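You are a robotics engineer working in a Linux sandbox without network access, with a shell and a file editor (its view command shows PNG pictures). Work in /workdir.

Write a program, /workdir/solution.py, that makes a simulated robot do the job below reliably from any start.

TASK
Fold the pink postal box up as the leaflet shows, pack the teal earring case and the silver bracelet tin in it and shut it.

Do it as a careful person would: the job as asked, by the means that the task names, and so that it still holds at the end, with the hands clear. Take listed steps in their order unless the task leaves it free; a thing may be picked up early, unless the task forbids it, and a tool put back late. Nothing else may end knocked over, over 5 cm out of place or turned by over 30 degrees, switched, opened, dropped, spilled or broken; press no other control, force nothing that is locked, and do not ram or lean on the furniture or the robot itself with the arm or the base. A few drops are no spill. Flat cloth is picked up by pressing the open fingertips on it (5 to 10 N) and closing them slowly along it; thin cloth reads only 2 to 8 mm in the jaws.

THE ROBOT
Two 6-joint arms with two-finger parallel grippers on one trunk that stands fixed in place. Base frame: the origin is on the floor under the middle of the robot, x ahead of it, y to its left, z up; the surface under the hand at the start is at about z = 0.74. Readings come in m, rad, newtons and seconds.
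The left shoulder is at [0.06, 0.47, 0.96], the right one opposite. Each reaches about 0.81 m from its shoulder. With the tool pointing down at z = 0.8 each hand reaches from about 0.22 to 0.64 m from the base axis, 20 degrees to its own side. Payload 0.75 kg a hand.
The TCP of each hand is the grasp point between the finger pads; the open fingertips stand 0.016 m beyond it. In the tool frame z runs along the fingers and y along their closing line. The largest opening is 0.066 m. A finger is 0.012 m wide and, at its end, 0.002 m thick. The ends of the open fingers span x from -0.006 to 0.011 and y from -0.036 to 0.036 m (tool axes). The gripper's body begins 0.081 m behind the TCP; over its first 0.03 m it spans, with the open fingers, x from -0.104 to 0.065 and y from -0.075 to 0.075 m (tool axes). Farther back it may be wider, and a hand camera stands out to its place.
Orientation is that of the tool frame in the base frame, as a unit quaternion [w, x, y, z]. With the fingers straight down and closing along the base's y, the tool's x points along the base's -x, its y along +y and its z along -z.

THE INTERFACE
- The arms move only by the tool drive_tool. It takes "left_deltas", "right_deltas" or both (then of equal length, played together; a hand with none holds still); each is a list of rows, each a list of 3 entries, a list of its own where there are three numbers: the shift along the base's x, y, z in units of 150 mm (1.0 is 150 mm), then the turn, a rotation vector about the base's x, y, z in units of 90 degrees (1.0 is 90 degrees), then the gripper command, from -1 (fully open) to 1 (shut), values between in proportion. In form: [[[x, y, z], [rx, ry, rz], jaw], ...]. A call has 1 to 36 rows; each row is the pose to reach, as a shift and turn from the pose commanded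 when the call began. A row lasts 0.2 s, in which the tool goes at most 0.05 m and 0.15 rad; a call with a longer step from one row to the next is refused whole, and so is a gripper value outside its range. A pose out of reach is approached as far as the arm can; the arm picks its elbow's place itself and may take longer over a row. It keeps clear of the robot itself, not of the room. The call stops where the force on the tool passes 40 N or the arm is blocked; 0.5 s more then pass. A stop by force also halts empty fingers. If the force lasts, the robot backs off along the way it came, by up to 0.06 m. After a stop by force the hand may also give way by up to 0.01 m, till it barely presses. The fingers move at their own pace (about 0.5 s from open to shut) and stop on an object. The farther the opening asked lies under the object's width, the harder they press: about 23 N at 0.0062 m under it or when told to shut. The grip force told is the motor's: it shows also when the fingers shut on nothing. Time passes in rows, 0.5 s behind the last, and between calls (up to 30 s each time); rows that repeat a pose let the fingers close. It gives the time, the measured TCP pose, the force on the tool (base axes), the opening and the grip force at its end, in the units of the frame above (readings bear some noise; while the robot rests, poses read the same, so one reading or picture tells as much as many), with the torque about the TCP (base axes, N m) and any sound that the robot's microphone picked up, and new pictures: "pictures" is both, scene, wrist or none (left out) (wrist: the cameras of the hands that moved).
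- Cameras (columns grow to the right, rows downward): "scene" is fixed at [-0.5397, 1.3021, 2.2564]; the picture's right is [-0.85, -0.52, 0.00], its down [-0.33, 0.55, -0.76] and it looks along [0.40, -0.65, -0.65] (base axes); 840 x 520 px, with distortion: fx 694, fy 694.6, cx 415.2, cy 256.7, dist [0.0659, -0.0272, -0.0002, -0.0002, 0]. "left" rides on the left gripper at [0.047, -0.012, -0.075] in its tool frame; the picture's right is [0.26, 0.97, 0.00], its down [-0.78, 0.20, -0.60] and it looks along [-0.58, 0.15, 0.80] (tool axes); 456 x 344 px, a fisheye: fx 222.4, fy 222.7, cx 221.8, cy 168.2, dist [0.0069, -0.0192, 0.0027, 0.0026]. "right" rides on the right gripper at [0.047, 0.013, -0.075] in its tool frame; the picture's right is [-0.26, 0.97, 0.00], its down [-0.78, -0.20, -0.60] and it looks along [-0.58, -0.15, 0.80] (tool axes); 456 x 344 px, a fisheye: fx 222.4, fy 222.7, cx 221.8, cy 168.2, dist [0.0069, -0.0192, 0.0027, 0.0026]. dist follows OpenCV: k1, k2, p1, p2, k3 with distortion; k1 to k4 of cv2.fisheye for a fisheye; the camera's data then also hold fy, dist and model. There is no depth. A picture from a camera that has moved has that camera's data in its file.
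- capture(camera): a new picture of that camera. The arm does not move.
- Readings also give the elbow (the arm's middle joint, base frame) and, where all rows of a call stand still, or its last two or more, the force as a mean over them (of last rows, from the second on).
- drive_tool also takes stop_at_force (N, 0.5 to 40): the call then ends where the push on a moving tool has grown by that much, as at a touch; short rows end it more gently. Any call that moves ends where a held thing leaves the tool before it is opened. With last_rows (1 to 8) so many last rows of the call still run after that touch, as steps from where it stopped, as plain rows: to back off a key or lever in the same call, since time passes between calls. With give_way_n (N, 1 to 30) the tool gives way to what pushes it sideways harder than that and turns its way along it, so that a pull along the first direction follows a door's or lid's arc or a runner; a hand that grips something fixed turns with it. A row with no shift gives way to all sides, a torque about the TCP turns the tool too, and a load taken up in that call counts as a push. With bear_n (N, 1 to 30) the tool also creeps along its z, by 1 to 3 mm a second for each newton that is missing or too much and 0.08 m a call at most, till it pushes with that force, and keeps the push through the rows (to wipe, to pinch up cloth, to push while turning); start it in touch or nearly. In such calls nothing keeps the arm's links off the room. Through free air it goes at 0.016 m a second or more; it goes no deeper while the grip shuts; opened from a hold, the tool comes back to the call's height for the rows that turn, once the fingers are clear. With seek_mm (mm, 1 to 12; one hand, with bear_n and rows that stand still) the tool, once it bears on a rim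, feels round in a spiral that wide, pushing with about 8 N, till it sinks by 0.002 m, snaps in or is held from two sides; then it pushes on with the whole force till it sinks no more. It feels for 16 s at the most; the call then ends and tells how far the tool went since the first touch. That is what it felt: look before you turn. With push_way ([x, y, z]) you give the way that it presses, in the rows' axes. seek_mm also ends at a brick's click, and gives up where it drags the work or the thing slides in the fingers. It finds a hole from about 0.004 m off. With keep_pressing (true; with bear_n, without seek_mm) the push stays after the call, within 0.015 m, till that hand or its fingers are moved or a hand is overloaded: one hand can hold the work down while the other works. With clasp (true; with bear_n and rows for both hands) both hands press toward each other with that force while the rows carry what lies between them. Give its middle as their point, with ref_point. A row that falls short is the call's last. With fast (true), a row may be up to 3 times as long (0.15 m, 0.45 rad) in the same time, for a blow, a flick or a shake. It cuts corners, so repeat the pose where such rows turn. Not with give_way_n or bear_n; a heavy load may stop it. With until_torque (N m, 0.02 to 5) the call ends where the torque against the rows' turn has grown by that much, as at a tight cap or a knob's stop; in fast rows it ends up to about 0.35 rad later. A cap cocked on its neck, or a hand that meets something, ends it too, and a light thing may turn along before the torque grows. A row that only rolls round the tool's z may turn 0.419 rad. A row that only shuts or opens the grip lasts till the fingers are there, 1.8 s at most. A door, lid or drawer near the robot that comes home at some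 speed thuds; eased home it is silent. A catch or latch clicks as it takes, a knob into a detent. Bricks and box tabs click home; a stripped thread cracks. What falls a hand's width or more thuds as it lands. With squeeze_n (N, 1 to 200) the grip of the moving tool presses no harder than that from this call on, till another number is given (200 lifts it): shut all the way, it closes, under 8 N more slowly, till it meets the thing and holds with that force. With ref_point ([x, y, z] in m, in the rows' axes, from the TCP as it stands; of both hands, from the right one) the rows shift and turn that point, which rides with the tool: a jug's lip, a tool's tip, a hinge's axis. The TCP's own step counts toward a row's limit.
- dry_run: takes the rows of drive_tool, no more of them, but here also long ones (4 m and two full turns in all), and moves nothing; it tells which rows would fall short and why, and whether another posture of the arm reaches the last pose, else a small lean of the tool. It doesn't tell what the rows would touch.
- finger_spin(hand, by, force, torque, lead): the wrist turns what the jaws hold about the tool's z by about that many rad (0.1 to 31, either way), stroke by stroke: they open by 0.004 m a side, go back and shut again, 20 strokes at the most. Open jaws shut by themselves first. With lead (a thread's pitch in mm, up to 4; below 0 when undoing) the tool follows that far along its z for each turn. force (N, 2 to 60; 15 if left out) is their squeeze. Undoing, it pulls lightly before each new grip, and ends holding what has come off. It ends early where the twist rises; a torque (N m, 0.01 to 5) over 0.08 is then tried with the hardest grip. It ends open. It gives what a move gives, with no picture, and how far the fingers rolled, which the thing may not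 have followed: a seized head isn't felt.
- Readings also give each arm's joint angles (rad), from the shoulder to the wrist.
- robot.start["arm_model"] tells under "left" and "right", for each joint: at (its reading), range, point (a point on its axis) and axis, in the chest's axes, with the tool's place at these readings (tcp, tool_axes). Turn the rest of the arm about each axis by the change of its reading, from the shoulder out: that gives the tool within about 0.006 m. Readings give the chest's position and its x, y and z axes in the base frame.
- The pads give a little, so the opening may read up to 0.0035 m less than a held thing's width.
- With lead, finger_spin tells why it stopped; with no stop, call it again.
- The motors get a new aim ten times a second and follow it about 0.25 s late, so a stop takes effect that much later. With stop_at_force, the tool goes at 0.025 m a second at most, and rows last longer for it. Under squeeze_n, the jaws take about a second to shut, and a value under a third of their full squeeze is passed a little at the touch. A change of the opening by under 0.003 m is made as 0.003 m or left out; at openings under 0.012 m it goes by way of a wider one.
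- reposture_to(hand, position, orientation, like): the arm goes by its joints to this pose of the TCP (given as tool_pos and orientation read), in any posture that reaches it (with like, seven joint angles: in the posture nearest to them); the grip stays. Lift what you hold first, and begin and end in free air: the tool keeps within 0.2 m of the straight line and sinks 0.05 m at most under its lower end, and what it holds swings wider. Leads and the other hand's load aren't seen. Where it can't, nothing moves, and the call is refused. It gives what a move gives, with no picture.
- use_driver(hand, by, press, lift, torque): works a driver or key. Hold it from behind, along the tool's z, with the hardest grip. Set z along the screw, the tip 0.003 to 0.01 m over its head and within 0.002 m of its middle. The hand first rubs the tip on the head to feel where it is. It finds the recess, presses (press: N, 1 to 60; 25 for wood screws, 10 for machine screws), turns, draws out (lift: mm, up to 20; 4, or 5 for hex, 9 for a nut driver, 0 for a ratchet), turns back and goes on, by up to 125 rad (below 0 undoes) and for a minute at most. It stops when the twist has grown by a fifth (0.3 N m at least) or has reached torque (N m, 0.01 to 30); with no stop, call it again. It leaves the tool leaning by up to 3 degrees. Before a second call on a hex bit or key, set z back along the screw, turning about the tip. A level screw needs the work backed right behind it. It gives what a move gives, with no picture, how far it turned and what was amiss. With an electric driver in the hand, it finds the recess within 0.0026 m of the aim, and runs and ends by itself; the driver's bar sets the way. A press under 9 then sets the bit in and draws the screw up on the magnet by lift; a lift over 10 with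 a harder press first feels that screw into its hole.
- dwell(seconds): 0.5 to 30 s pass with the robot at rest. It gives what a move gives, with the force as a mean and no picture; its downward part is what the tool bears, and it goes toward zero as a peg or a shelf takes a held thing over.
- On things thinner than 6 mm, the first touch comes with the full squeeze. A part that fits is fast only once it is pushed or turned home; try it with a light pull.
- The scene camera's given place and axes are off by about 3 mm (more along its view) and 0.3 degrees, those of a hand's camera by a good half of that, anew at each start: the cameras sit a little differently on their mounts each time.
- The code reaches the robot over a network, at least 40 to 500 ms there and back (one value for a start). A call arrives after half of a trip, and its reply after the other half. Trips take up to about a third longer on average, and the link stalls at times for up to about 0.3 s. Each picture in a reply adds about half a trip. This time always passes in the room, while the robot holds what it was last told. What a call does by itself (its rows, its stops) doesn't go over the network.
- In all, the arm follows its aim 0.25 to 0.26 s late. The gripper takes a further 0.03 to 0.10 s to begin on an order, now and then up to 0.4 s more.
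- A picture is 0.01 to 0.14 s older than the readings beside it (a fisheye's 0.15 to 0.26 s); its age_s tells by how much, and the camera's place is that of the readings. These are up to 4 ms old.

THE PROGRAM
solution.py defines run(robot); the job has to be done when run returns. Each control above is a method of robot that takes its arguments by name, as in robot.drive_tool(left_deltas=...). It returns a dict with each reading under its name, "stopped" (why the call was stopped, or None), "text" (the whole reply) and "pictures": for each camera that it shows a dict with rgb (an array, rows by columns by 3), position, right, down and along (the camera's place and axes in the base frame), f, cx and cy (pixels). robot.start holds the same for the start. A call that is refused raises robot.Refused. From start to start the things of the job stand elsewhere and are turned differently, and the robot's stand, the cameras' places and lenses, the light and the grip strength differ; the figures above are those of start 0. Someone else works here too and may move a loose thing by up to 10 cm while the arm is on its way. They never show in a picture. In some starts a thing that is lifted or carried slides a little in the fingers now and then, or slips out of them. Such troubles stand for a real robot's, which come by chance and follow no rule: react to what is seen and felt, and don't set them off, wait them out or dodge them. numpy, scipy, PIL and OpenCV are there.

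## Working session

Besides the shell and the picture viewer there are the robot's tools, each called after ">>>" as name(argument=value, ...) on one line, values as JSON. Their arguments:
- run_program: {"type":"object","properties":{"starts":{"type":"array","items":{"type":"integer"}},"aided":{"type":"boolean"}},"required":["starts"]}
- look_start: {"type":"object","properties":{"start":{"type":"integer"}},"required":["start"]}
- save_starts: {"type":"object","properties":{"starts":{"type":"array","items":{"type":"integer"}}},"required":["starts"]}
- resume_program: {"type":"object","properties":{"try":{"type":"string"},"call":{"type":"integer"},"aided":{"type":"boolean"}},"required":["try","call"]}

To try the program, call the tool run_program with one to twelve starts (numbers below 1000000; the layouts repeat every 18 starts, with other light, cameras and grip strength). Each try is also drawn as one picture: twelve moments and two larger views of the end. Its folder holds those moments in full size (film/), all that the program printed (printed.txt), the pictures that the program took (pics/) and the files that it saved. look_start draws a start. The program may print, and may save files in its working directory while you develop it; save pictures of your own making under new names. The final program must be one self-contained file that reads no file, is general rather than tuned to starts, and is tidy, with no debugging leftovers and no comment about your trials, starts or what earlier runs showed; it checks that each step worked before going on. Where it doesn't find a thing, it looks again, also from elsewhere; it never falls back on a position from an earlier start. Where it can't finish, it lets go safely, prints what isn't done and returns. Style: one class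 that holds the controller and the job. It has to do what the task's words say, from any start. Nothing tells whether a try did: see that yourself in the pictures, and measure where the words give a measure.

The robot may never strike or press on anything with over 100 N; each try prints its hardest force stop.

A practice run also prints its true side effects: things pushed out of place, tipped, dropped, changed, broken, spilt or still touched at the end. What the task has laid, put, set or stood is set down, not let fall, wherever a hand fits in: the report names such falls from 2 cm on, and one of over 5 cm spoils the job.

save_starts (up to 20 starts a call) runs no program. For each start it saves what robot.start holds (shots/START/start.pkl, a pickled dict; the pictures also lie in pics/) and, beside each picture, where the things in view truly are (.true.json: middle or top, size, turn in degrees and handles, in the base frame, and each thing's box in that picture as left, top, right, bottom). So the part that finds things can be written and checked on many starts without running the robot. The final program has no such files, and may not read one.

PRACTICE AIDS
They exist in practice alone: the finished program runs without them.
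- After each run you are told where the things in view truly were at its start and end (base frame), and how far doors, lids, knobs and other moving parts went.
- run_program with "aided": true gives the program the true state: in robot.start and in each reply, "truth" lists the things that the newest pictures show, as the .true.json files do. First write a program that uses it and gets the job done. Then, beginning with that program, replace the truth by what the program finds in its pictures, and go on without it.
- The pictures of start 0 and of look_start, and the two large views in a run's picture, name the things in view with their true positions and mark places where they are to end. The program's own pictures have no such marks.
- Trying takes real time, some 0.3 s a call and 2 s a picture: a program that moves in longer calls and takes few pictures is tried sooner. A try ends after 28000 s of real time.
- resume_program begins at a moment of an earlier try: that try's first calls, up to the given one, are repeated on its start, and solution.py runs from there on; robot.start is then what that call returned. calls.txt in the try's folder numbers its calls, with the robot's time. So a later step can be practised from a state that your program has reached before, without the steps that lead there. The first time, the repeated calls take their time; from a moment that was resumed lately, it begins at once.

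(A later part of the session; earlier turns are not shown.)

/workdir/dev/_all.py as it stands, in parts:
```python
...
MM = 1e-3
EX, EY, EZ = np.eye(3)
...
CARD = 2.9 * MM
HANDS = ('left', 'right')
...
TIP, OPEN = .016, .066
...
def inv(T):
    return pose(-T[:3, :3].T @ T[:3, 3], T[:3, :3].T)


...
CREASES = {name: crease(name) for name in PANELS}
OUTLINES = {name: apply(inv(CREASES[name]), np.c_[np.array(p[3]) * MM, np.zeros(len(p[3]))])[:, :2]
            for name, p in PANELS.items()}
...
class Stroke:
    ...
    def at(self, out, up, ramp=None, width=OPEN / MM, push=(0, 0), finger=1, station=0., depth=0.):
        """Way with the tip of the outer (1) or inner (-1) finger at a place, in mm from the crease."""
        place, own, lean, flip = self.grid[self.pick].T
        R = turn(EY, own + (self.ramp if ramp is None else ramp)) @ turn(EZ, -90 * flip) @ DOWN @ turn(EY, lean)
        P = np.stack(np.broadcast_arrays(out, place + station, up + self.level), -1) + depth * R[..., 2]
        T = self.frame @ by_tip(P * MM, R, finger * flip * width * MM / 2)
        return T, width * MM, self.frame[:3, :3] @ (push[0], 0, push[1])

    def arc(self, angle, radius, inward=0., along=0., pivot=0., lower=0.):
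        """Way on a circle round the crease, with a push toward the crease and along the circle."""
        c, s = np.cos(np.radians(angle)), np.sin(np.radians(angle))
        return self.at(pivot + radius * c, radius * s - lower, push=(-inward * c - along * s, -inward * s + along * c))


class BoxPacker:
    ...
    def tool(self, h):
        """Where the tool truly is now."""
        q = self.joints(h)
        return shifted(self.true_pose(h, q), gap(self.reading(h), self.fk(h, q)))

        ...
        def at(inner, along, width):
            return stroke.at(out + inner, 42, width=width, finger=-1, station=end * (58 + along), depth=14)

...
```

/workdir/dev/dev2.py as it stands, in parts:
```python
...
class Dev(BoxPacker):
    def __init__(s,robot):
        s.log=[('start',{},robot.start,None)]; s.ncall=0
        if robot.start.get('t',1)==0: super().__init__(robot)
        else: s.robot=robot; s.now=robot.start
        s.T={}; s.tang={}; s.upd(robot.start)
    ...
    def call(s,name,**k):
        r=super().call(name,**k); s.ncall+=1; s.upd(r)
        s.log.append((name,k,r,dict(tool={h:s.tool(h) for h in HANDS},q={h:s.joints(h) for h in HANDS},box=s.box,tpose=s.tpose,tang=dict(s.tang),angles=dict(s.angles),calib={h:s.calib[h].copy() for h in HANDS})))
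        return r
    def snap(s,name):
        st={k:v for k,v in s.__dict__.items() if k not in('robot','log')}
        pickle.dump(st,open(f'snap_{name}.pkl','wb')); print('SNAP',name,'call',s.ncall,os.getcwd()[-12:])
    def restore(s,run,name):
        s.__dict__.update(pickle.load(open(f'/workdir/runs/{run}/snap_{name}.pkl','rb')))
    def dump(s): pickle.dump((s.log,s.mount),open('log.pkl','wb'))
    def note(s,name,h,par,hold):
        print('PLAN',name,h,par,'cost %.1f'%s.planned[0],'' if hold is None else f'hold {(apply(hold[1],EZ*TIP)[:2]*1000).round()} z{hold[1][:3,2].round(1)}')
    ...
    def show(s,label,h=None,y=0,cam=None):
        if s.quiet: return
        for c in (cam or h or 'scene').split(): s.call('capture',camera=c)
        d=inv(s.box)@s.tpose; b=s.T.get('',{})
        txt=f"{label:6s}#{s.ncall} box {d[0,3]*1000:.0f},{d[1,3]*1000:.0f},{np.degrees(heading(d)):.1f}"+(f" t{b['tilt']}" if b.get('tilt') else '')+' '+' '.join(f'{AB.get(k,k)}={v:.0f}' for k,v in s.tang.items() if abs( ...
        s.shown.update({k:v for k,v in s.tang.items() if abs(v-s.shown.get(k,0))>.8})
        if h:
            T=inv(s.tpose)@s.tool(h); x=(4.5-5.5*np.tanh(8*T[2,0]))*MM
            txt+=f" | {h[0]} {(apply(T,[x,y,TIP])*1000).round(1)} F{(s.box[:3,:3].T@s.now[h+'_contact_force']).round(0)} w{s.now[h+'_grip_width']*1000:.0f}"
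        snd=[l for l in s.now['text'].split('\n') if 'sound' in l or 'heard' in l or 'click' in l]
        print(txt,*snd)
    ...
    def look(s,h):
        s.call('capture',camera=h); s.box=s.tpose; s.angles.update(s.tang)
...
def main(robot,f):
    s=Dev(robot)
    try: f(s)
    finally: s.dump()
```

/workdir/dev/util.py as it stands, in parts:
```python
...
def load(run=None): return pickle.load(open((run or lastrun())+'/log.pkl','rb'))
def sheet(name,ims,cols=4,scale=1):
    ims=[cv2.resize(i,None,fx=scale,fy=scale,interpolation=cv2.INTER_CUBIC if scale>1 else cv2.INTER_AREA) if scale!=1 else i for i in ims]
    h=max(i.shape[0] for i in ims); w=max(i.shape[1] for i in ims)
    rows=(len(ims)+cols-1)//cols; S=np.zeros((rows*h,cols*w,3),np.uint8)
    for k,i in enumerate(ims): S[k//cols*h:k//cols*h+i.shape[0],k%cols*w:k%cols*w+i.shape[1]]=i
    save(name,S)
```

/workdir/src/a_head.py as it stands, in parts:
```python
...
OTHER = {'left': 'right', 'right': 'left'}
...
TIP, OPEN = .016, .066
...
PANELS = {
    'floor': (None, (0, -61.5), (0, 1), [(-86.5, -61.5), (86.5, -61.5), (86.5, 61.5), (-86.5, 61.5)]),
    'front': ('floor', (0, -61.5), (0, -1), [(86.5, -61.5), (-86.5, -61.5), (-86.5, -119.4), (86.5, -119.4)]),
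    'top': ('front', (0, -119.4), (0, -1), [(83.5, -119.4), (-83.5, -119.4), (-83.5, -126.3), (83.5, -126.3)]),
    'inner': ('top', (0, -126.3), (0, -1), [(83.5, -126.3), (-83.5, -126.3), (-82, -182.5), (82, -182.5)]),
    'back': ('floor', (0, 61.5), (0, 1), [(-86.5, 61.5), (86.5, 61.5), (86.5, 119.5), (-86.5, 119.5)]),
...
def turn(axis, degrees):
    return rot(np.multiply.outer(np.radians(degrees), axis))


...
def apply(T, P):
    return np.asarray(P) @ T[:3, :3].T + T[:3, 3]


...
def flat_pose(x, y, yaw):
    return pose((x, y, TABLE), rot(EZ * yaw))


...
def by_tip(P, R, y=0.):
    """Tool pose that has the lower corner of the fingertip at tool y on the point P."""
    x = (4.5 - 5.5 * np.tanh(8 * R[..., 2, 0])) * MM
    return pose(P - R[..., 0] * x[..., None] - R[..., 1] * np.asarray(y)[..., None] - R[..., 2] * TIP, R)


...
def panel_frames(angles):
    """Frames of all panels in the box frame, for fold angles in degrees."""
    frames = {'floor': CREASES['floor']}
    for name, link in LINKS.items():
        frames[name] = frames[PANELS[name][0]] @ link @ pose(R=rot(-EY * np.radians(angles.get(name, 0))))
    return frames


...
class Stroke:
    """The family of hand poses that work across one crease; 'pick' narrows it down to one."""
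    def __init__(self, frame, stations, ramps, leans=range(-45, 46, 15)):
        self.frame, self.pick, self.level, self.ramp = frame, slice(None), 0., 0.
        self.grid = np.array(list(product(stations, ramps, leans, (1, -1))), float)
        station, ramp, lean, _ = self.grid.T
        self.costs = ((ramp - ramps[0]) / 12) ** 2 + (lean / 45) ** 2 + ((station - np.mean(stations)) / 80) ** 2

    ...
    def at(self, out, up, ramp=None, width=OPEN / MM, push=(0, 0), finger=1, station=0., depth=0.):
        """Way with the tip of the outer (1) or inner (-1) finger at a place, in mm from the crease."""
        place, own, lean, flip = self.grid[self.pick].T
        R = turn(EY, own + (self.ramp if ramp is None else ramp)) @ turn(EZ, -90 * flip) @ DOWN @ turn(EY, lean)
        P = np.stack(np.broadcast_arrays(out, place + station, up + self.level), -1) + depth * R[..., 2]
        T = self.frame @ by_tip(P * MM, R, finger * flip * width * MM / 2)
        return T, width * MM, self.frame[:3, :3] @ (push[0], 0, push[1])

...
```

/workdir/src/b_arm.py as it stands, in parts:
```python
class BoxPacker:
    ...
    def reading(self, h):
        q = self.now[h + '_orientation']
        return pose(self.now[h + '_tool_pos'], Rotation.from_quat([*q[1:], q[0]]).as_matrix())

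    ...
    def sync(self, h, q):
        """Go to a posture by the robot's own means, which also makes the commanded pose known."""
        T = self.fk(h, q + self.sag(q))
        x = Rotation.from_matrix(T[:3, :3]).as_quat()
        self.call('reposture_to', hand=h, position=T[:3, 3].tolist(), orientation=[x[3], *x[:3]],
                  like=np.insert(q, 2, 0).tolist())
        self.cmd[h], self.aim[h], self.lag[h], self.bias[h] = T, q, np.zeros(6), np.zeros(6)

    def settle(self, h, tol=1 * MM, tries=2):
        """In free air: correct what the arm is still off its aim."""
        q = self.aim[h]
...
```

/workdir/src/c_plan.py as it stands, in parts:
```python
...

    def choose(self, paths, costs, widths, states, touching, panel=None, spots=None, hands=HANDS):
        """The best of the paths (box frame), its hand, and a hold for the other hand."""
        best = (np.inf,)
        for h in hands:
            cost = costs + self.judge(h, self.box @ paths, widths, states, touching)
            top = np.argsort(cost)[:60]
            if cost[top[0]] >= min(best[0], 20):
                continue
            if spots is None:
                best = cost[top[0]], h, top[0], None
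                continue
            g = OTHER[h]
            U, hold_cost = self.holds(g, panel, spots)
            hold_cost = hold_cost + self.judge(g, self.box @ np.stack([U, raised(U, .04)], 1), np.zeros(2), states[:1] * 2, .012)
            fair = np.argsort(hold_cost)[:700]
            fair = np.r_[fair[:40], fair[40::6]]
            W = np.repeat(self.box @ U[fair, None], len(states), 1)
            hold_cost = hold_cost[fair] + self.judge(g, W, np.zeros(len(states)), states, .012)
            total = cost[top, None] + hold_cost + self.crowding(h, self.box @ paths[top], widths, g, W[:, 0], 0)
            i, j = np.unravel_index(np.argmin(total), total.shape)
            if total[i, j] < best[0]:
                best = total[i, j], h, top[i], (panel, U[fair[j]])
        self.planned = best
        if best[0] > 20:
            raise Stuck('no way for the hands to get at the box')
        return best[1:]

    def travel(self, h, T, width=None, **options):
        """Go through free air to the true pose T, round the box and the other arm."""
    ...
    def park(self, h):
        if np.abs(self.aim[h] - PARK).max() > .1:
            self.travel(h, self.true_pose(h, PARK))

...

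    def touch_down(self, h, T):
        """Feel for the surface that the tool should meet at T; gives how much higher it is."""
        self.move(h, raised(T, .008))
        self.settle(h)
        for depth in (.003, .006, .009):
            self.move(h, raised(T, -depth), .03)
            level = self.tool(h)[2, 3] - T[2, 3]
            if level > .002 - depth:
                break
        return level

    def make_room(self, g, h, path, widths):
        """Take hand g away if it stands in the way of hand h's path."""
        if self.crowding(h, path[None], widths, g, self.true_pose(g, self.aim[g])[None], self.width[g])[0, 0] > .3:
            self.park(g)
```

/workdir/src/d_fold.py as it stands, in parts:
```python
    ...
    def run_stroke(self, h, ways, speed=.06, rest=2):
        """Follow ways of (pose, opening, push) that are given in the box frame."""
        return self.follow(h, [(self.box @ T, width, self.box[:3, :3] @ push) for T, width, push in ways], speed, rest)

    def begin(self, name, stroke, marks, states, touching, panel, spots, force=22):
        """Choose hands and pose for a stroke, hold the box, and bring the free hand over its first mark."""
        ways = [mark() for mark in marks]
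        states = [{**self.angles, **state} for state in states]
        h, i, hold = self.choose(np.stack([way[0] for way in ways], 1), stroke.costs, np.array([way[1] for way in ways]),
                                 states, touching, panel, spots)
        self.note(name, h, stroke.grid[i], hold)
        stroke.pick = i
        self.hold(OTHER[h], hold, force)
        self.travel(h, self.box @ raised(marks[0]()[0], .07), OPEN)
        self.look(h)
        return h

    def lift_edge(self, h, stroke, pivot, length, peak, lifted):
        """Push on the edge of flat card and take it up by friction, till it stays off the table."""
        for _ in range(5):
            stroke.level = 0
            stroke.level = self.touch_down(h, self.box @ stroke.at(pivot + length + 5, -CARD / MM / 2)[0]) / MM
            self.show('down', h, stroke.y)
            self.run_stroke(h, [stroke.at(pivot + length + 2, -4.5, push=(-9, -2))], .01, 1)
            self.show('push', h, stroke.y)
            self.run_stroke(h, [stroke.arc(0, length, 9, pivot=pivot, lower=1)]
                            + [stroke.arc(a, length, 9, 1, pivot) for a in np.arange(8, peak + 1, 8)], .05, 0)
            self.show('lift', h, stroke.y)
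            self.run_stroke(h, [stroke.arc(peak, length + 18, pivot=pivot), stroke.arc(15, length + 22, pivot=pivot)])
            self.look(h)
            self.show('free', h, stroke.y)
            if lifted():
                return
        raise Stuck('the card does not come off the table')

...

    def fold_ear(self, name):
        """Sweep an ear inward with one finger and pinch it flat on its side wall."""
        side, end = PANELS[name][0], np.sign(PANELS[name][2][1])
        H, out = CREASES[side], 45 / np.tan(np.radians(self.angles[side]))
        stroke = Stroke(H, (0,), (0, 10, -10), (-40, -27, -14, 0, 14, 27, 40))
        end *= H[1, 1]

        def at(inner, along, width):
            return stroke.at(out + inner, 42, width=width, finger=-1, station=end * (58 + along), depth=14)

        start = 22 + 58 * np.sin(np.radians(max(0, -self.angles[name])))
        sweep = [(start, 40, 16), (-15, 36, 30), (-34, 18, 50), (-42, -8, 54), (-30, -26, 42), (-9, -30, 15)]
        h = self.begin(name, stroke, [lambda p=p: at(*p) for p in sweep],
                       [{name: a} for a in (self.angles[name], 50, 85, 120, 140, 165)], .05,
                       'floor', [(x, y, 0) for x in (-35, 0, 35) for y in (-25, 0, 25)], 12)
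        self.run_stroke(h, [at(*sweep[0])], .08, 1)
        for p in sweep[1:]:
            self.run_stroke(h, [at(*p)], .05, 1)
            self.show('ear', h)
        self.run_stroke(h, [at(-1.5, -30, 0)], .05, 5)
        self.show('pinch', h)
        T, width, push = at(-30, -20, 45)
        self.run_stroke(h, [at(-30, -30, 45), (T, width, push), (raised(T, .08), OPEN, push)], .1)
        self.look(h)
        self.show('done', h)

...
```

View /workdir/runs/023_start3/film.png

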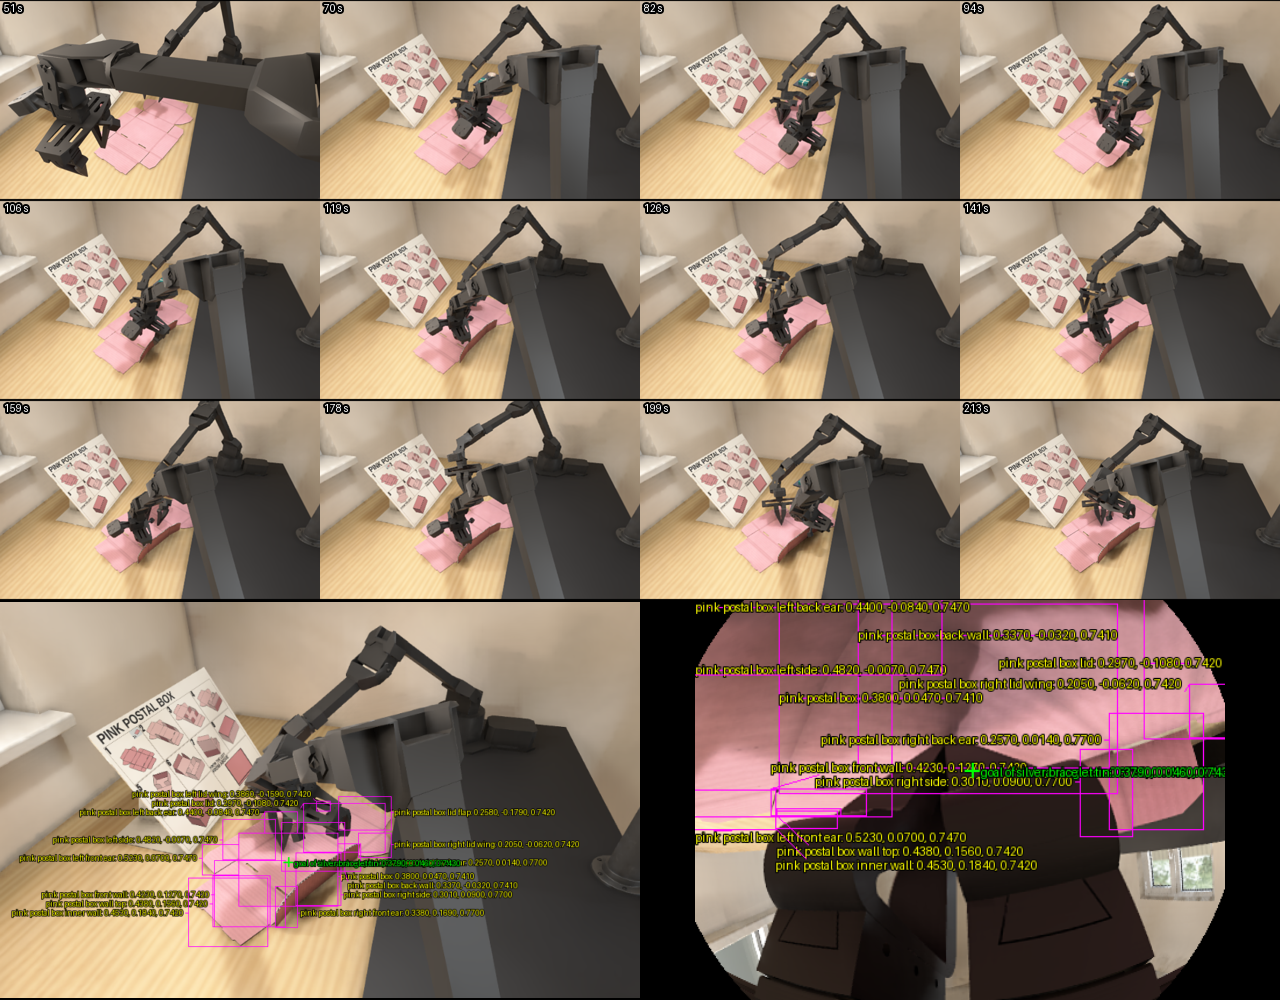

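```bash
cd /workdir; ls runs/023_start3/pics | tail -40 | tr '\n' ' '; cat dev/util.py dev/fit0.py dev/off.py; ls start0/pics; ls snaps
```

```text
100_right.json 100_right.png 105_right.json 105_right.png 107_right.json 107_right.png 109_right.json 109_right.png 111_right.json 111_right.png 113_right.json 113_right.png 116_right.json 116_right.png 120_right.json 120_right.png 123_right.json 123_right.png 127_right.json 127_right.png 128_right.json 128_right.png 140_left.json 140_left.png 144_left.json 144_left.png 146_left.json 146_left.png 148_left.json 148_left.png 150_left.json 150_left.png 152_left.json 152_left.png 155_left.json 155_left.png 157_left.json 157_left.png 158_left.json 158_left.png import cv2, numpy as np, json, pickle
from scipy.spatial.transform import Rotation as Rot
np.set_printoptions(suppress=True,precision=4,linewidth=200)
def start(i): return pickle.load(open(f'/workdir/shots/{i}/start.pkl','rb'))
def truth(i):
    T={}
    for c in ['scene','left','right']:
        for t in json.load(open(f'/workdir/shots/{i}/pics/000_{c}.true.json'))['things']: T[t['name']]=t
    return T
def camT(p):
    T=np.eye(4); R=np.column_stack([p['right'],p['down'],p['along']]); u,_,v=np.linalg.svd(R); T[:3,:3]=u@v; T[:3,3]=p['position']; return T
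def proj(p,P,T=None):
    T=camT(p) if T is None else T
    Q=(np.asarray(P)-T[:3,3])@T[:3,:3]
    k=np.asarray(p['dist'])
    if p['model']=='fisheye':
        r=np.hypot(Q[...,0],Q[...,1])+1e-12; th=np.arctan2(r,Q[...,2]); t2=th*th
        s=th*(1+t2*(k[0]+t2*(k[1]+t2*(k[2]+t2*k[3]))))/r
        x,y=Q[...,0]*s,Q[...,1]*s
    else:
        a,b=Q[...,0]/Q[...,2],Q[...,1]/Q[...,2]; r2=a*a+b*b
        s=1+r2*(k[0]+r2*(k[1]+r2*k[4]))
        x=a*s+2*k[2]*a*b+k[3]*(r2+2*a*a); y=b*s+k[2]*(r2+2*b*b)+2*k[3]*a*b
    return np.stack([p['f']*x+p['cx'],p['fy']*y+p['cy']],-1)
def boxT(T):
    b=T['pink postal box']
    # yaw from far pivots
    a=np.radians(b['yaw']); M=np.eye(4); M[:3,:3]=Rot.from_rotvec([0,0,a]).as_matrix(); M[:3,3]=[b['centre'][0],b['centre'][1],0.74]
    return M
def rectify(p,M,x0=-.17,x1=.17,y0=-.21,y1=.31,res=.0005,z=.003,T=None):
    X,Y=np.meshgrid(np.arange(x0,x1,res),np.arange(y1,y0,-res))
    P=np.stack([X,Y,np.full_like(X,z)],-1)@M[:3,:3].T+M[:3,3]
    uv=proj(p,P,T).astype(np.float32)
    return cv2.remap(p['rgb'],uv[...,0],uv[...,1],cv2.INTER_CUBIC)
def save(n,rgb): cv2.imwrite(f'/workdir/pics/{n}.png',rgb[...,::-1])
import glob
def lastrun(): return sorted(glob.glob('/workdir/runs/*'))[-1]
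def load(run=None): return pickle.load(open((run or lastrun())+'/log.pkl','rb'))
def sheet(name,ims,cols=4,scale=1):
    ims=[cv2.resize(i,None,fx=scale,fy=scale,interpolation=cv2.INTER_CUBIC if scale>1 else cv2.INTER_AREA) if scale!=1 else i for i in ims]
    h=max(i.shape[0] for i in ims); w=max(i.shape[1] for i in ims)
    rows=(len(ims)+cols-1)//cols; S=np.zeros((rows*h,cols*w,3),np.uint8)
    for k,i in enumerate(ims): S[k//cols*h:k//cols*h+i.shape[0],k%cols*w:k%cols*w+i.shape[1]]=i
    save(name,S)
from util import *
from scipy.optimize import least_squares
from scipy.ndimage import map_coordinates
HALF=np.array([(0,-182.5),(30,-182.5),(32,-186),(64,-186),(66,-182.5),(82,-182.5),(83.5,-126),(83.5,-120),(88,-117),(134,-117),(143,-103),(143,-58),(144.5,-58),(144.5,58),(143,58),(143,103),(134,117),(88,117),(83,121),(83,125),(86,126),(100,134),(115,151),(126,174),(131,195),(131,210),(82.3,229),(82.3,233),(78,233),(66,283),(0,283)])/1000
def samples(half=HALF,step=.005):
    P=np.vstack([half,half[::-1][1:-1]*[-1,1]]); out=[];nn=[];seg=[]
    for k,(a,b) in enumerate(zip(P,np.roll(P,-1,0))):
        L=np.linalg.norm(b-a)
        if L<.012: continue
        n=int(L/step); t=(b-a)/L
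        for s in (np.arange(n)+.5)/n:
            if min(s,1-s)*L<.002: continue
            out.append(a+(b-a)*s); nn.append([t[1],-t[0]]); seg.append(k)
    return np.array(out),np.array(nn),np.array(seg)
def pinkness(rgb):
    f=cv2.GaussianBlur(rgb.astype(np.float32),(0,0),.7)
    return (f[...,2]-f[...,1]+.35*(f[...,0]-f[...,1]))/(f.sum(-1)/3+20), f.max(-1)
def delta(x):
    D=np.eye(4); D[:3,:3]=Rot.from_rotvec(x[3:]).as_matrix(); D[:3,3]=x[:3]; return D
def fit(p,M,T0,half=HALF,sched=(30,20,12,8,5,3,3)):
    S,N,seg=samples(half); pk,val=pinkness(p['rgb'])
    dark=cv2.dilate((val<95).astype(np.uint8),np.ones((1,1)))
    big=cv2.dilate(cv2.morphologyEx(dark,cv2.MORPH_OPEN,np.ones((5,5))),np.ones((7,7)))
    P=np.c_[S,np.full(len(S),.003)]@M[:3,:3].T+M[:3,3]; Nn=np.c_[N,np.zeros(len(N))]@M[:3,:3].T
    T=T0.copy()
    for w in sched:
        # edges that face the camera end at the table
        facing=((T[:3,3]-P)*Nn).sum(1)>0
        u=proj(p,P,T); t3=np.cross([0,0,1],Nn); tg=proj(p,P+t3*.001,T)-u; tg/=np.linalg.norm(tg,axis=1)[:,None]
        n=np.c_[tg[:,1],-tg[:,0]]; n*=np.sign(((proj(p,P+Nn*.001,T)-u)*n).sum(1))[:,None]
        d=np.arange(-w-2,w+2.1,.5); q=u[:,None]+n[:,None]*d[None,:,None]
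        g=map_coordinates(pk,[q[...,1],q[...,0]],order=1); bad=map_coordinates(big,[q[...,1],q[...,0]],order=0,cval=1)
        e=(g[:,:-6]+g[:,1:-5]-g[:,5:-1]-g[:,6:])/2; e[(bad[:,:-6]+bad[:,6:])>0]=0
        k=np.argmax(e,1); i=np.arange(len(k)); ok=(e[i,k]>.1)&(k>0)&(k<e.shape[1]-1)&(bad[:,len(d)//2]==0)
        k=np.clip(k,1,e.shape[1]-2); a,b,c=e[i,k-1],e[i,k],e[i,k+1]
        off=d[3:-3][k]+.5*np.clip(.5*(a-c)/(a-2*b+c-1e-9),-1,1)
        m=u+n*off[:,None]
        def res(x): return np.r_[((proj(p,P[ok],T@delta(x))-m[ok])*n[ok]).sum(1),x[:3]*30,x[3:]*3]
        r=least_squares(res,np.zeros(6),loss='soft_l1' if w>8 else 'cauchy',f_scale=max(.5,w/8)); T=T@delta(r.x)
    rr=r.fun[:-6]
    return T,ok.sum(),np.median(abs(rr)),(m,n,ok,facing,rr,seg)
# offline planner test
from dev2 import *
import util
class R: pass
def mk(i):
    r=R(); r.start=util.start(i); s=Dev(r); s.box=util.boxT(util.truth(i)); s.aim={h:PARK for h in HANDS}
    return s
class Halt(Exception): pass
def halt(*a,**k): raise Halt
def tr(s,f,*a):
    try: f(*a)
    except Halt: pass
    except Stuck: print('stuck',a,s.planned[:2])
if __name__=='__main__':
  for i in (3,5,13):
    s=mk(i); s.hold=halt
    for m,k in (('+',1),('-',-1)):
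        tr(s,s.fold_flap,'side'+m,(-40,-20,0,20,40),[(-k*x,y,0) for x in (5,30) for y in (-40,0,40)],145,10)
        s.angles['side'+m]=85
    for n in ('back ear+','back ear-','front ear+','front ear-'):
        s.angles[n]=-20; tr(s,s.fold_ear,n); s.angles[n]=92
    tr(s,s.fold_front)
000_left.json
000_left.png
000_right.json
000_right.png
000_scene.json
000_scene.png
```

```bash
cd /workdir; python - <<'E'
import re
p='dev/dev2.py'; t=open(p).read()
t=t.replace("""        return r
    def snap""","""        s.states[s.ncall]=pickle.dumps({k:v for k,v in s.__dict__.items() if k not in('robot','log','states','now','views')})
        return r
    def back(s,run,call):
        f=glob.glob(f'/workdir/runs/{run:03d}_*')[0]
        s.__dict__.update(pickle.loads(pickle.load(open(f+'/states.pkl','rb'))[call])); s.views=[]
    def snap""")
t=t.replace("s.ncall=0\n","s.ncall=0; s.states={}\n",1)
t=t.replace("if k not in('robot','log')}","if k not in('robot','log','states')}")
t=t.replace("def dump(s): pickle.dump((s.log,s.mount),open('log.pkl','wb'))","def dump(s): pickle.dump((s.log,s.mount),open('log.pkl','wb')); pickle.dump(s.states,open('states.pkl','wb'))")
t=t.replace("calib={h:s.calib[h].copy() for h in HANDS})))","calib={h:s.calib[h].copy() for h in HANDS},n=s.ncall)))")
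open(p,'w').write(t)
p='src/b_arm.py'; t=open(p).read()
t=t.replace("""        self.call('reposture_to', hand=h, position=T[:3, 3].tolist(), orientation=[x[3], *x[:3]],
                  like=np.insert(q, 2, 0).tolist())
        self.cmd[h], self.aim[h], self.lag[h], self.bias[h] = T, q, np.zeros(6), np.zeros(6)
""","""        self.cmd[h], self.aim[h], self.lag[h], self.bias[h] = T, q, np.zeros(6), np.zeros(6)
        self.call('reposture_to', hand=h, position=T[:3, 3].tolist(), orientation=[x[3], *x[:3]],
                  like=np.insert(q, 2, 0).tolist())
""")
open(p,'w').write(t)
E
cat > dev/viz.py <<'E'
# usage: viz.py run views call call ...   views: letters of x (Y-Z), y (X-Z), z (top), p (oblique)
from dev2 import *
import util
def finger(s,w):
    sec=[(16,-1,10,2),(0,-3,12,5),(-20,-14,21,13),(-57,-28,31,25),(-75,-28,31,25)]
    return [np.array([(x,s*(w/2+y),z) for z,a,b,t in sec[i:i+2] for x in(a,b) for y in(0,t)])*MM for i in range(len(sec)-1)]
def draw(e,view,size=(420,300),sc=1.15,c=(0,30,55)):
    _,_,r,d=e; im=np.full((size[1],size[0],3),255,np.uint8); B=inv(d['tpose'])
    V={'x':np.array([[0,1,0],[0,0,1],[1,0,0.]]),'y':np.array([[1,0,0],[0,0,1],[0,-1,0.]]),'z':np.array([[0,1,0],[-1,0,0],[0,0,1.]])}
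    V['p']=turn(EX,35)@V['x']@turn(EZ,30)
    V=V[view]; c=np.array(c)*MM
    def uv(P): Q=(P-c)@V.T; return np.c_[size[0]/2+Q[:,0]*1000*sc,size[1]/2-Q[:,1]*1000*sc],Q[:,2].mean()
    polys=[]
    for n,F in panel_frames(d['tang']).items():
        O=OUTLINES[n]; P=np.vstack([apply(F,np.c_[O,np.full(len(O),z)]) for z in(-CARD/2,CARD/2)])
        polys.append((*uv(P),(255,150,170) if 'ear' not in n and 'wing' not in n else (250,200,90)))
    for h,col in(('left',(60,90,220)),('right',(40,170,60))):
        T=B@d['tool'][h]; w=r.get(h+'_grip_width',0.066)*1000 if h+'_grip_width' in r else d.get('w',{}).get(h,.066)*1000
        for s in(1,-1):
            for P in finger(s,w): polys.append((*uv(apply(T,P)),col))
        polys.append((*uv(apply(T,np.array(list(product((-38,30),(-75,75),(-81,-111))))*MM)),col))
    for u,z,col in sorted(polys,key=lambda p:p[1]):
        H=cv2.convexHull(np.int32(u*16)); o=im.copy(); cv2.fillConvexPoly(o,H,col,cv2.LINE_AA,4); im=cv2.addWeighted(o,.45,im,.55,0)
        cv2.polylines(im,[H],True,tuple(int(x*.5) for x in col),1,cv2.LINE_AA,4)
    cv2.putText(im,f"{d['n']} {view}",(4,14),0,.5,(0,0,0),1,cv2.LINE_AA)
    return im
if __name__=='__main__':
    log,_=util.load(glob.glob(f'/workdir/runs/{int(sys.argv[1]):03d}_*')[0]); views=sys.argv[2]
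    w={}
    for e in log[1:]:
        for h in HANDS:
            if h+'_grip_width' in e[2]: w[h]=e[2][h+'_grip_width']
        e[3]['w']=dict(w)
    E={e[3]['n']:e for e in log[1:]}; calls=[int(a) for a in sys.argv[3:] if ',' not in a]
    kw={}
    for a in sys.argv[3:]:
        if ',' in a: v=[float(x) for x in a.split(',')]; kw=dict(c=v[:3],sc=v[3])
    util.sheet('viz',[draw(E[n],v,**kw) for n in calls for v in views],cols=3 if len(views)!=2 else 4 if len(calls)>3 else 2)
E
cat > solution.py <<'E'
import sys; sys.path.insert(0,'/workdir/dev')
from dev2 import *
def bear(s,h,shifts,force,way):
    j=float(np.clip(1-2*s.width[h]/OPEN,-1,1))
    r=s.call('drive_tool',**{h+'_deltas':[[(np.array(d)/.15).tolist(),[0,0,0],j] for d in shifts]},bear_n=force,push_way=list(map(float,way)))
    print('   ',r['stopped'],[l[:200] for l in r['text'].split('\n') if not l.startswith(('left_','right_','chest','t:'))][:3], r['t'])
def job(s):
    s.restore('016_start3','cal')
    name='side+'; length=58
    stroke=Stroke(CREASES[name],(-20,0,20),(7,14)); angles=(0,45,90,130,140)
    h=s.begin(name,stroke,[lambda a=a: stroke.arc(a,length-12*(a>0)) for a in angles],[{name:a} for a in angles],.08,'floor',[(-x,y,0) for x in (5,30) for y in (-20,0,20)])
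    s.run_stroke(h,[stroke.at(length+6,6)]); s.settle(h); s.show('above',h,stroke.y)
    inward=-(s.box@stroke.frame)[:3,0]
    bear(s,h,[np.zeros(3)]*6,2,-EZ); s.show('down',h,stroke.y)
    s.call('dwell',seconds=1); s.show('dwell',h,stroke.y)
    bear(s,h,[np.zeros(3)]*8,4,inward); s.show('in',h,stroke.y)
    bear(s,h,[np.zeros(3)]*5+[EZ*.002*i for i in range(1,8)],4,inward); s.show('up1',h,stroke.y)
    bear(s,h,[np.zeros(3)]*3+[EZ*.002*i for i in range(1,8)],4,inward); s.show('up2',h,stroke.y)
    bear(s,h,[np.zeros(3)]*8,4,inward); s.show('on',h,stroke.y)
    A=s.reading(h)
    s.call('drive_tool',**{h+'_deltas':[[[0,0,0],[0,0,0],-1]]*3}); s.show('still',h,stroke.y)
    s.call('drive_tool',**{h+'_deltas':[[(-inward*.01*min(i,4)/.15).tolist(),[0,0,0],-1] for i in range(1,8)]}); s.show('out40',h,stroke.y)
def run(robot): main(robot,job)
E
```

```text
(no output)
```

>>> resume_program(try="016_start3", call=17, aided=true)

```text
start 3: the program ran to its end; ended at 95 s after 25 calls; force stops 0; side effects: post box is still touched; picture: runs/024_start3/film.png
truly, at the start (base frame, m): pink postal box middle [0.387, 0.05, 0.741], turned 160.0 degrees; teal earring case middle [0.391, -0.354, 0.757], turned 170.0 degrees; pink postal box inside top [0.387, 0.048, 0.743], turned 160.0 degrees; silver bracelet tin middle [0.366, -0.441, 0.757], turned 164.0 degrees; pink postal box back wall middle [0.356, -0.035, 0.741], turned to -0.0 degrees (shut 90.0, open 0.0); grey order pad middle [0.378, -0.398, 0.744], turned 164.0 degrees; pink postal box right side middle [0.279, 0.09, 0.741], turned to -0.0 degrees (shut 90.0, open 0.0); pink postal box right back ear middle [0.248, 0.008, 0.741], turned to 0.0 degrees (shut 90.0, open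 0.0); pink postal box front wall middle [0.419, 0.135, 0.741], turned to -0.0 degrees (shut 90.0, open 0.0); pink postal box left side middle [0.496, 0.01, 0.741], turned to -0.0 degrees (shut 90.0, open 0.0); pink postal box lid flap middle [0.298, -0.191, 0.741], turned to -0.0 degrees (shut 90.0, open 0.0); pink postal box lid middle [0.326, -0.115, 0.741], turned to -0.0 degrees (shut 90.0, open 0.0); pink postal box right front ear middle [0.309, 0.172, 0.741], turned to -0.0 degrees (shut 90.0, open 0.0); pink postal box left back ear middle [0.465, -0.072, 0.741], turned to 0.0 degrees (shut 90.0, open 0.0); pink postal box wall top middle [0.43, 0.165, 0.741], turned to -0.0 degrees (shut 90.0, open 0.0); pink postal box left lid wing middle [0.421, -0.154, 0.741], turned to 0.0 degrees (shut 90.0, open 0.0)
truly, at the end (base frame, m): pink postal box middle [0.387, 0.05, 0.741], turned 160.0 degrees; pink postal box inside top [0.386, 0.048, 0.743], turned 160.0 degrees; pink postal box back wall middle [0.355, -0.036, 0.741], turned to 0.1 degrees (shut 90.0, open 0.0); pink postal box right side middle [0.278, 0.09, 0.742], turned to 0.0 degrees (shut 90.0, open 0.0); pink postal box front wall middle [0.418, 0.135, 0.742], turned to 0.0 degrees (shut 90.0, open 0.0); pink postal box right front ear middle [0.309, 0.172, 0.742], turned to -0.0 degrees (shut 90.0, open 0.0); pink postal box left side middle [0.495, 0.009, 0.742], turned to 0.1 degrees (shut 90.0, open 0.0); pink postal box left back ear middle [0.465, -0.073, 0.742], turned to 0.1 degrees (shut 90.0, open 0.0); pink postal box wall top middle [0.43, 0.165, 0.742], turned to -0.0 degrees (shut 90.0, open 0.0); pink postal box inner wall middle [0.441, 0.195, 0.742], turned to -0.0 degrees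 (shut 90.0, open 0.0); pink postal box right back ear middle [0.248, 0.007, 0.741], turned to 0.1 degrees (shut 90.0, open 0.0); pink postal box left front ear middle [0.526, 0.092, 0.742], turned to -0.0 degrees (shut 90.0, open 0.0); pink postal box lid middle [0.326, -0.116, 0.742], turned to -0.0 degrees (shut 90.0, open 0.0); pink postal box left lid wing middle [0.421, -0.154, 0.741], turned to 0.0 degrees (shut 90.0, open 0.0); pink postal box right lid wing middle [0.228, -0.083, 0.742], turned to -0.0 degrees (shut 90.0, open 0.0); pink postal box lid flap middle [0.298, -0.192, 0.742], turned to -0.0 degrees (shut 90.0, open 0.0)
truly, parts that move: pink postal box back wall turns from 90 (shut) to 0 (open) degrees: -0 at the start, -0 to 0.1 on the way, 0.1 at the end; pink postal box right side turns from 90 (shut) to 0 (open) degrees: -0 at the start, -0 to -0 on the way, 0 at the end; pink postal box right back ear turns from 90 (shut) to 0 (open) degrees: 0 at the start, 0 to 0.1 on the way, 0.1 at the end; pink postal box front wall turns from 90 (shut) to 0 (open) degrees: -0 at the start, -0 to -0 on the way, 0 at the end; pink postal box left side turns from 90 (shut) to 0 (open) degrees: -0 at the start, -0 to 0.1 on the way, 0.1 at the end; pink postal box lid flap turns from 90 (shut) to 0 (open) degrees: -0 at the start, -0 to -0 on the way, -0 at the end; pink postal box lid turns from 90 (shut) to 0 (open) degrees: -0 at the start, -0 to -0 on the way, -0 at the end; pink postal box right front ear turns from 90 (shut) to 0 (open) degrees: -0 at the start, -0 to -0 on the way, -0 at the end
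PLAN side+ left [-20.   7.  45.   1.] cost 1.3 hold [-26.  20.] z[ 0.  -0.4 -0.9]
above #26 box 0,0,-0.0  | l [151.2 -19.9   8.2] F[ 1. -1. -1.] w66
    None ["left joints allow a turn about the tool's z of: [3.316, -2.618]"] 77.4
down  #28 box 0,0,-0.0  | l [150.7 -19.6   4.7] F[ 2. -2.  4.] w66
dwell #30 box -0,0,-0.0  | l [150.6 -19.6   4.6] F[ 2. -2.  4.] w66
    None ["left joints allow a turn about the tool's z of: [3.491, -2.618]"] 81.9
in    #32 box -0,0,-0.0  | l [133.  -17.6   3.5] F[ 5. -1.  5.] w66
    None ["left joints allow a turn about the tool's z of: [3.665, -2.443]"] 85.2
up1   #34 box -0,0,-0.0  | l [102.4 -18.2  14.6] F[ 5. -1.  2.] w66
    None ["left joints allow a turn about the tool's z of: [3.84, -2.269]"] 88.1
up2   #36 box 0,0,-0.0  | l [ 71.5 -19.   28.7] F[ 7. -1.  3.] w66
    None ["left joints allow a turn about the tool's z of: [3.84, -2.094]"] 90.7
on    #38 box 0,0,-0.0  | l [ 49.2 -19.2  27.7] F[ 7. -2.  3.] w66
still #40 box 0,0,-0.0  | l [ 48.8 -19.2  27.7] F[ 7. -1.  2.] w66
out40 #42 box 0,0,-0.0  | l [ 84.2 -22.4  21.5] F[-8.  1. -5.] w66
```

```bash
cd /workdir; cat > solution.py <<'E'
import sys; sys.path.insert(0,'/workdir/dev')
from dev2 import *
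def bear(s,h,shifts,force,way):
    j=float(np.clip(1-2*s.width[h]/OPEN,-1,1))
    r=s.call('drive_tool',**{h+'_deltas':[[(np.array(d)/.15).tolist(),[0,0,0],j] for d in shifts]},bear_n=force,push_way=list(map(float,way)))
    if r['stopped']: print(r['stopped'])
def job(s):
    s.back(24,26); h='left'
    name='side+'; length=58
    stroke=Stroke(CREASES[name],(-20,),(7,),(45,)); stroke.pick=0
    inward=-(s.box@stroke.frame)[:3,0]
    for i in range(3): bear(s,h,[np.zeros(3)]*8,3,-EZ); s.show('down',h,stroke.y)
    print(s.now['text'])
    for i in range(2): bear(s,h,[np.zeros(3)]*8,4,inward); s.show('in',h,stroke.y)
    bear(s,h,[np.zeros(3)]*5+[EZ*.002*i for i in range(1,8)],4,inward); s.show('up1',h,stroke.y)
    bear(s,h,[np.zeros(3)]*3+[EZ*.002*i for i in range(1,8)],4,inward); s.show('up2',h,stroke.y)
    bear(s,h,[np.zeros(3)]*8,4,inward); s.show('on',h,stroke.y)
def run(robot): main(robot,job)
E
```

```text
(no output)
```

>>> resume_program(try="024_start3", call=26, aided=true)

```text
start 3: the program ran to its end; ended at 97 s after 16 calls; force stops 0; side effects: post box is still touched; picture: runs/025_start3/film.png
truly, at the start (base frame, m): pink postal box middle [0.387, 0.05, 0.741], turned 160.0 degrees; teal earring case middle [0.391, -0.354, 0.757], turned 170.0 degrees; pink postal box inside top [0.387, 0.048, 0.743], turned 160.0 degrees; silver bracelet tin middle [0.366, -0.441, 0.757], turned 164.0 degrees; pink postal box back wall middle [0.356, -0.035, 0.741], turned to -0.0 degrees (shut 90.0, open 0.0); grey order pad middle [0.378, -0.398, 0.744], turned 164.0 degrees; pink postal box right side middle [0.279, 0.09, 0.741], turned to -0.0 degrees (shut 90.0, open 0.0); pink postal box right back ear middle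 [0.248, 0.008, 0.741], turned to 0.0 degrees (shut 90.0, open 0.0); pink postal box front wall middle [0.419, 0.135, 0.741], turned to -0.0 degrees (shut 90.0, open 0.0); pink postal box left side middle [0.496, 0.01, 0.741], turned to -0.0 degrees (shut 90.0, open 0.0); pink postal box lid flap middle [0.298, -0.191, 0.741], turned to -0.0 degrees (shut 90.0, open 0.0); pink postal box lid middle [0.326, -0.115, 0.741], turned to -0.0 degrees (shut 90.0, open 0.0); pink postal box right front ear middle [0.309, 0.172, 0.741], turned to -0.0 degrees (shut 90.0, open 0.0); pink postal box left back ear middle [0.465, -0.072, 0.741], turned to 0.0 degrees (shut 90.0, open 0.0); pink postal box wall top middle [0.43, 0.165, 0.741], turned to -0.0 degrees (shut 90.0, open 0.0); pink postal box left lid wing middle [0.421, -0.154, 0.741], turned to 0.0 degrees (shut 90.0, open 0.0)
truly, at the end (base frame, m): pink postal box middle [0.387, 0.05, 0.741], turned 160.0 degrees; pink postal box inside top [0.386, 0.048, 0.743], turned 160.0 degrees; pink postal box back wall middle [0.355, -0.036, 0.741], turned to 0.1 degrees (shut 90.0, open 0.0); pink postal box right side middle [0.278, 0.09, 0.742], turned to 0.0 degrees (shut 90.0, open 0.0); pink postal box front wall middle [0.418, 0.135, 0.742], turned to 0.0 degrees (shut 90.0, open 0.0); pink postal box right front ear middle [0.309, 0.172, 0.742], turned to -0.0 degrees (shut 90.0, open 0.0); pink postal box left side middle [0.495, 0.009, 0.742], turned to 0.1 degrees (shut 90.0, open 0.0); pink postal box left back ear middle [0.465, -0.073, 0.742], turned to 0.1 degrees (shut 90.0, open 0.0); pink postal box wall top middle [0.43, 0.165, 0.742], turned to -0.0 degrees (shut 90.0, open 0.0); pink postal box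 right back ear middle [0.248, 0.007, 0.741], turned to 0.1 degrees (shut 90.0, open 0.0); pink postal box inner wall middle [0.441, 0.195, 0.742], turned to -0.0 degrees (shut 90.0, open 0.0); pink postal box left front ear middle [0.526, 0.092, 0.742], turned to -0.0 degrees (shut 90.0, open 0.0); pink postal box lid middle [0.326, -0.116, 0.742], turned to -0.0 degrees (shut 90.0, open 0.0); pink postal box left lid wing middle [0.421, -0.154, 0.741], turned to 0.0 degrees (shut 90.0, open 0.0); pink postal box right lid wing middle [0.228, -0.083, 0.742], turned to -0.0 degrees (shut 90.0, open 0.0); pink postal box lid flap middle [0.298, -0.192, 0.742], turned to -0.0 degrees (shut 90.0, open 0.0)
truly, parts that move: pink postal box back wall turns from 90 (shut) to 0 (open) degrees: -0 at the start, -0 to 0.1 on the way, 0.1 at the end; pink postal box right side turns from 90 (shut) to 0 (open) degrees: -0 at the start, -0 to -0 on the way, 0 at the end; pink postal box right back ear turns from 90 (shut) to 0 (open) degrees: 0 at the start, 0 to 0.1 on the way, 0.1 at the end; pink postal box front wall turns from 90 (shut) to 0 (open) degrees: -0 at the start, -0 to -0 on the way, 0 at the end; pink postal box left side turns from 90 (shut) to 0 (open) degrees: -0 at the start, -0 to 0.1 on the way, 0.1 at the end; pink postal box lid flap turns from 90 (shut) to 0 (open) degrees: -0 at the start, -0 to -0 on the way, -0 at the end; pink postal box lid turns from 90 (shut) to 0 (open) degrees: -0 at the start, -0 to -0 on the way, -0 at the end; pink postal box right front ear turns from 90 (shut) to 0 (open) degrees: -0 at the start, -0 to -0 on the way, -0 at the end
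down  #28 box -0,0,-0.0  | l [151.3 -20.1   0.6] F[ 5. -6. 11.] w66
down  #30 box -0,0,-0.0  | l [151.2 -20.1   0.6] F[ 6. -6. 10.] w66
down  #32 box -0,0,-0.0  | l [151.2 -20.1   0.5] F[ 5. -6. 11.] w66
t: 82.9
left_tool_pos: [0.282, 0.1248, 0.7519]
left_orientation: [-0.263, -0.506, 0.778, -0.263]
left_contact_force: [-2.4, 7.6, 10.6]
left_mean force: [-2.95, 6.8, 8.7]
left_torque: [0.14, 0.39, -0.2]
left_grip_width: 0.0659
left_gripper_force: 0.1
left_joint angles: [0.698, 0.593, 0.0, 2.173, 1.634, 0.658, 0.347]
left_elbow: [0.226, 0.33, 1.175]
right_tool_pos: [0.4017, 0.0175, 0.7576]
right_orientation: [-0.187, 0.974, -0.127, 0.033]
right_contact_force: [1.9, 3.7, 20.8]
right_mean force: [1.84, 3.06, 19.26]
right_torque: [0.16, -0.13, -0.03]
right_grip_width: 0.0
right_gripper_force: 25.3
right_joint angles: [0.916, 0.89, 0.0, 1.241, 0.211, 0.658, -2.112]
right_elbow: [0.2249, -0.2552, 1.102]
left joints allow a turn about the tool's z of: [3.316, -2.618]
chest position: [-0.0004, 0.0001, 0.96]
chest axes: [[1.0, 0.0, 0.0003], [0.0, 1.0, -0.0002], [-0.0003, 0.0002, 1.0]]
in    #34 box 0,0,-0.0  | l [151.1 -20.1   0.5] F[10. -8. 14.] w66
in    #36 box 0,0,-0.0  | l [151.1 -19.8   0.6] F[ 9. -9. 13.] w66
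up1   #38 box 0,0,-0.0  | l [144.8 -19.2   3.2] F[ 2.  0. -5.] w66
up2   #40 box 0,0,-0.0  | l [112.7 -19.5  19.2] F[ 4. -0. -2.] w66
on    #42 box 0,0,-0.0  | l [ 86.2 -18.1  23.4] F[ 7. -1.  4.] w66
```

```bash
cd /workdir
python - <<'E'
p='src/d_fold.py'; t=open(p).read()
a=t.index("    def lift_edge"); b=t.index("    def fold_ear")
t=t[:a]+'''    def tip(self, h, stroke):
        """Where the working fingertip is, in mm out from the stroke's crease and up."""
        T = inv(self.box @ stroke.frame) @ self.tool(h)
        return (T[:3, 3] - by_tip(np.zeros(3), T[:3, :3], stroke.y)[:3, 3])[::2] / MM

    def lift_edge(self, h, stroke, pivot, length, peak):
        """Slide a fingertip off the edge of flat card, push on that edge and take it up by friction."""
        edge = pivot + length
        stroke.offset = np.zeros(2)
        self.run_stroke(h, [stroke.at(edge - 8, 12)])
        self.settle(h)
        self.run_stroke(h, [stroke.at(edge - 8, 1.5), stroke.at(edge - 8, 0, push=(0, -7))], .03, 3)
        top = self.tip(h, stroke)[1]
        self.show('top', h, stroke.y)
        for out in np.arange(edge, edge + 16, 2.5):
            self.run_stroke(h, [stroke.at(out, top - 1.5, push=(2, -7))], .02, 1)
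            self.show('slide', h, stroke.y)
            if self.tip(h, stroke)[1] < top - 1.8:
                break
        stroke.offset = np.clip(self.tip(h, stroke) - (edge + .5, -1.5), -6, 6)
        self.run_stroke(h, [stroke.at(edge, -2.5, push=(-9, -1))], .01, 2)
        self.show('push', h, stroke.y)
        self.run_stroke(h, [stroke.arc(3, length, 9, pivot=pivot, lower=1.5)], .01, 0)
        self.run_stroke(h, [stroke.arc(a, length, 8, 1, pivot, 1.5) for a in np.linspace(8, peak, 6)], .04, 0)
        self.show('lift', h, stroke.y)
        self.run_stroke(h, [stroke.arc(peak, length + 20, pivot=pivot), stroke.arc(20, length + 24, pivot=pivot)])
        self.look(h)
        self.show('free', h, stroke.y)

    def fold_flap(self, name, stations, spots, peak, press):
        """Fold a flap that lies on the table over so far that it springs back to upright."""
        length = OUTLINES[name][:, 0].max() / MM
        stroke = Stroke(CREASES[name], stations, (10, 17, 3))
        angles = (0, 45, 90, 130, peak)
        h = self.begin(name, stroke, [lambda a=a: stroke.arc(a, length - 12 * (a > 0)) for a in angles],
                       [{name: a} for a in angles], .08, PANELS[name][0], spots)
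        for _ in range(4):
            if self.angles[name] < 12:
                self.lift_edge(h, stroke, 0, length, 50)
        self.run_stroke(h, [stroke.at(length + 12, 3)])
        self.run_stroke(h, [stroke.at(length - 4, 3), stroke.at(length - 14, 10), stroke.arc(30, length - 16)], .04, 0)
        self.show('in', h, stroke.y)
        over = [stroke.arc(a, length - 12) for a in np.linspace(50, peak, 8)]
        for _ in range(2):
            self.run_stroke(h, over + [stroke.arc(peak, length - 12, along=press)], .08, 8)
            self.show('over', h, stroke.y)
            self.run_stroke(h, over[::-1], .12, 0)
        self.run_stroke(h, [stroke.arc(50, length + 20), stroke.arc(70, length + 60)], .1)
        self.look(h)
        self.show('done', h, stroke.y)

    def carry(self, wall, target):
        """Take the box by a wall that stands and slide it to another place."""
        stroke = Stroke(CREASES[wall], (-30, 0, 30), (0, 10, -10))
        out = 35 / np.tan(np.radians(self.angles[wall]))
        move = inv(self.box) @ target

        def grip(up=0., width=40.):
            return stroke.at(out, 42 + up, width=width, finger=0, depth=16)

        paths = np.stack([grip(50)[0], grip()[0], move @ grip()[0], move @ grip(50)[0]], 1)
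        h, i, _ = self.choose(paths, stroke.costs, np.full(4, .04), [self.angles] * 2, .06)
        stroke.pick = i
        self.note('carry', h, stroke.grid[i], None)
        self.park(OTHER[h])
        self.travel(h, self.box @ grip(50)[0], .04)
        self.look(h)
        self.run_stroke(h, [grip()])
        self.settle(h)
        self.run_stroke(h, [grip(0, 0)], .1, 4)
        self.box = target
        self.run_stroke(h, [grip(2, 0)])
        self.settle(h)
        self.run_stroke(h, [grip(2), grip(60)], .1)
        self.look(h)
        self.show('moved', h)

'''+t[b:]
t=t.replace("states, touching, panel, spots)\n        self.note","states, touching, panel, spots, stroke)\n        self.note")
open(p,'w').write(t)
p='src/a_head.py'; t=open(p).read()
t=t.replace("self.frame, self.pick, self.level, self.ramp = frame, slice(None), 0., 0.","self.frame, self.pick, self.offset, self.ramp = frame, slice(None), np.zeros(2), 0.")
t=t.replace("np.broadcast_arrays(out, place + station, up + self.level)","np.broadcast_arrays(out + self.offset[0], place + station, up + self.offset[1])")
open(p,'w').write(t)
p='src/c_plan.py'; t=open(p).read()
t=t.replace("panel=None, spots=None, hands=HANDS):","panel=None, spots=None, stroke=None, hands=HANDS):")
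t=t.replace("            i, j = np.unravel","""            askew = apply(inv(stroke.frame), U[fair, :3, 3] + TIP * U[fair, :3, 2])[:, 1] / MM - stroke.grid[top, :1]
            total += (askew / 35) ** 2
            i, j = np.unravel""")
a=t.index("    def touch_down"); b=t.index("    def make_room")
t=t[:a]+t[b:]
open(p,'w').write(t)
E
cat > solution.py <<'E'
import sys; sys.path.insert(0,'/workdir/dev')
from dev2 import *
def job(s):
    s.restore('016_start3','cal')
    for m,k in (('+',1),('-',-1)):
        s.fold_flap('side'+m,(-40,-20,0,20,40),[(-k*x,y,0) for x in (5,30) for y in (-40,-20,0,20,40)],140,6)
        if k==1: s.carry('side+',flat_pose(.39,-.02,np.pi))
def run(robot): main(robot,job)
E
```

```text
(no output)
```

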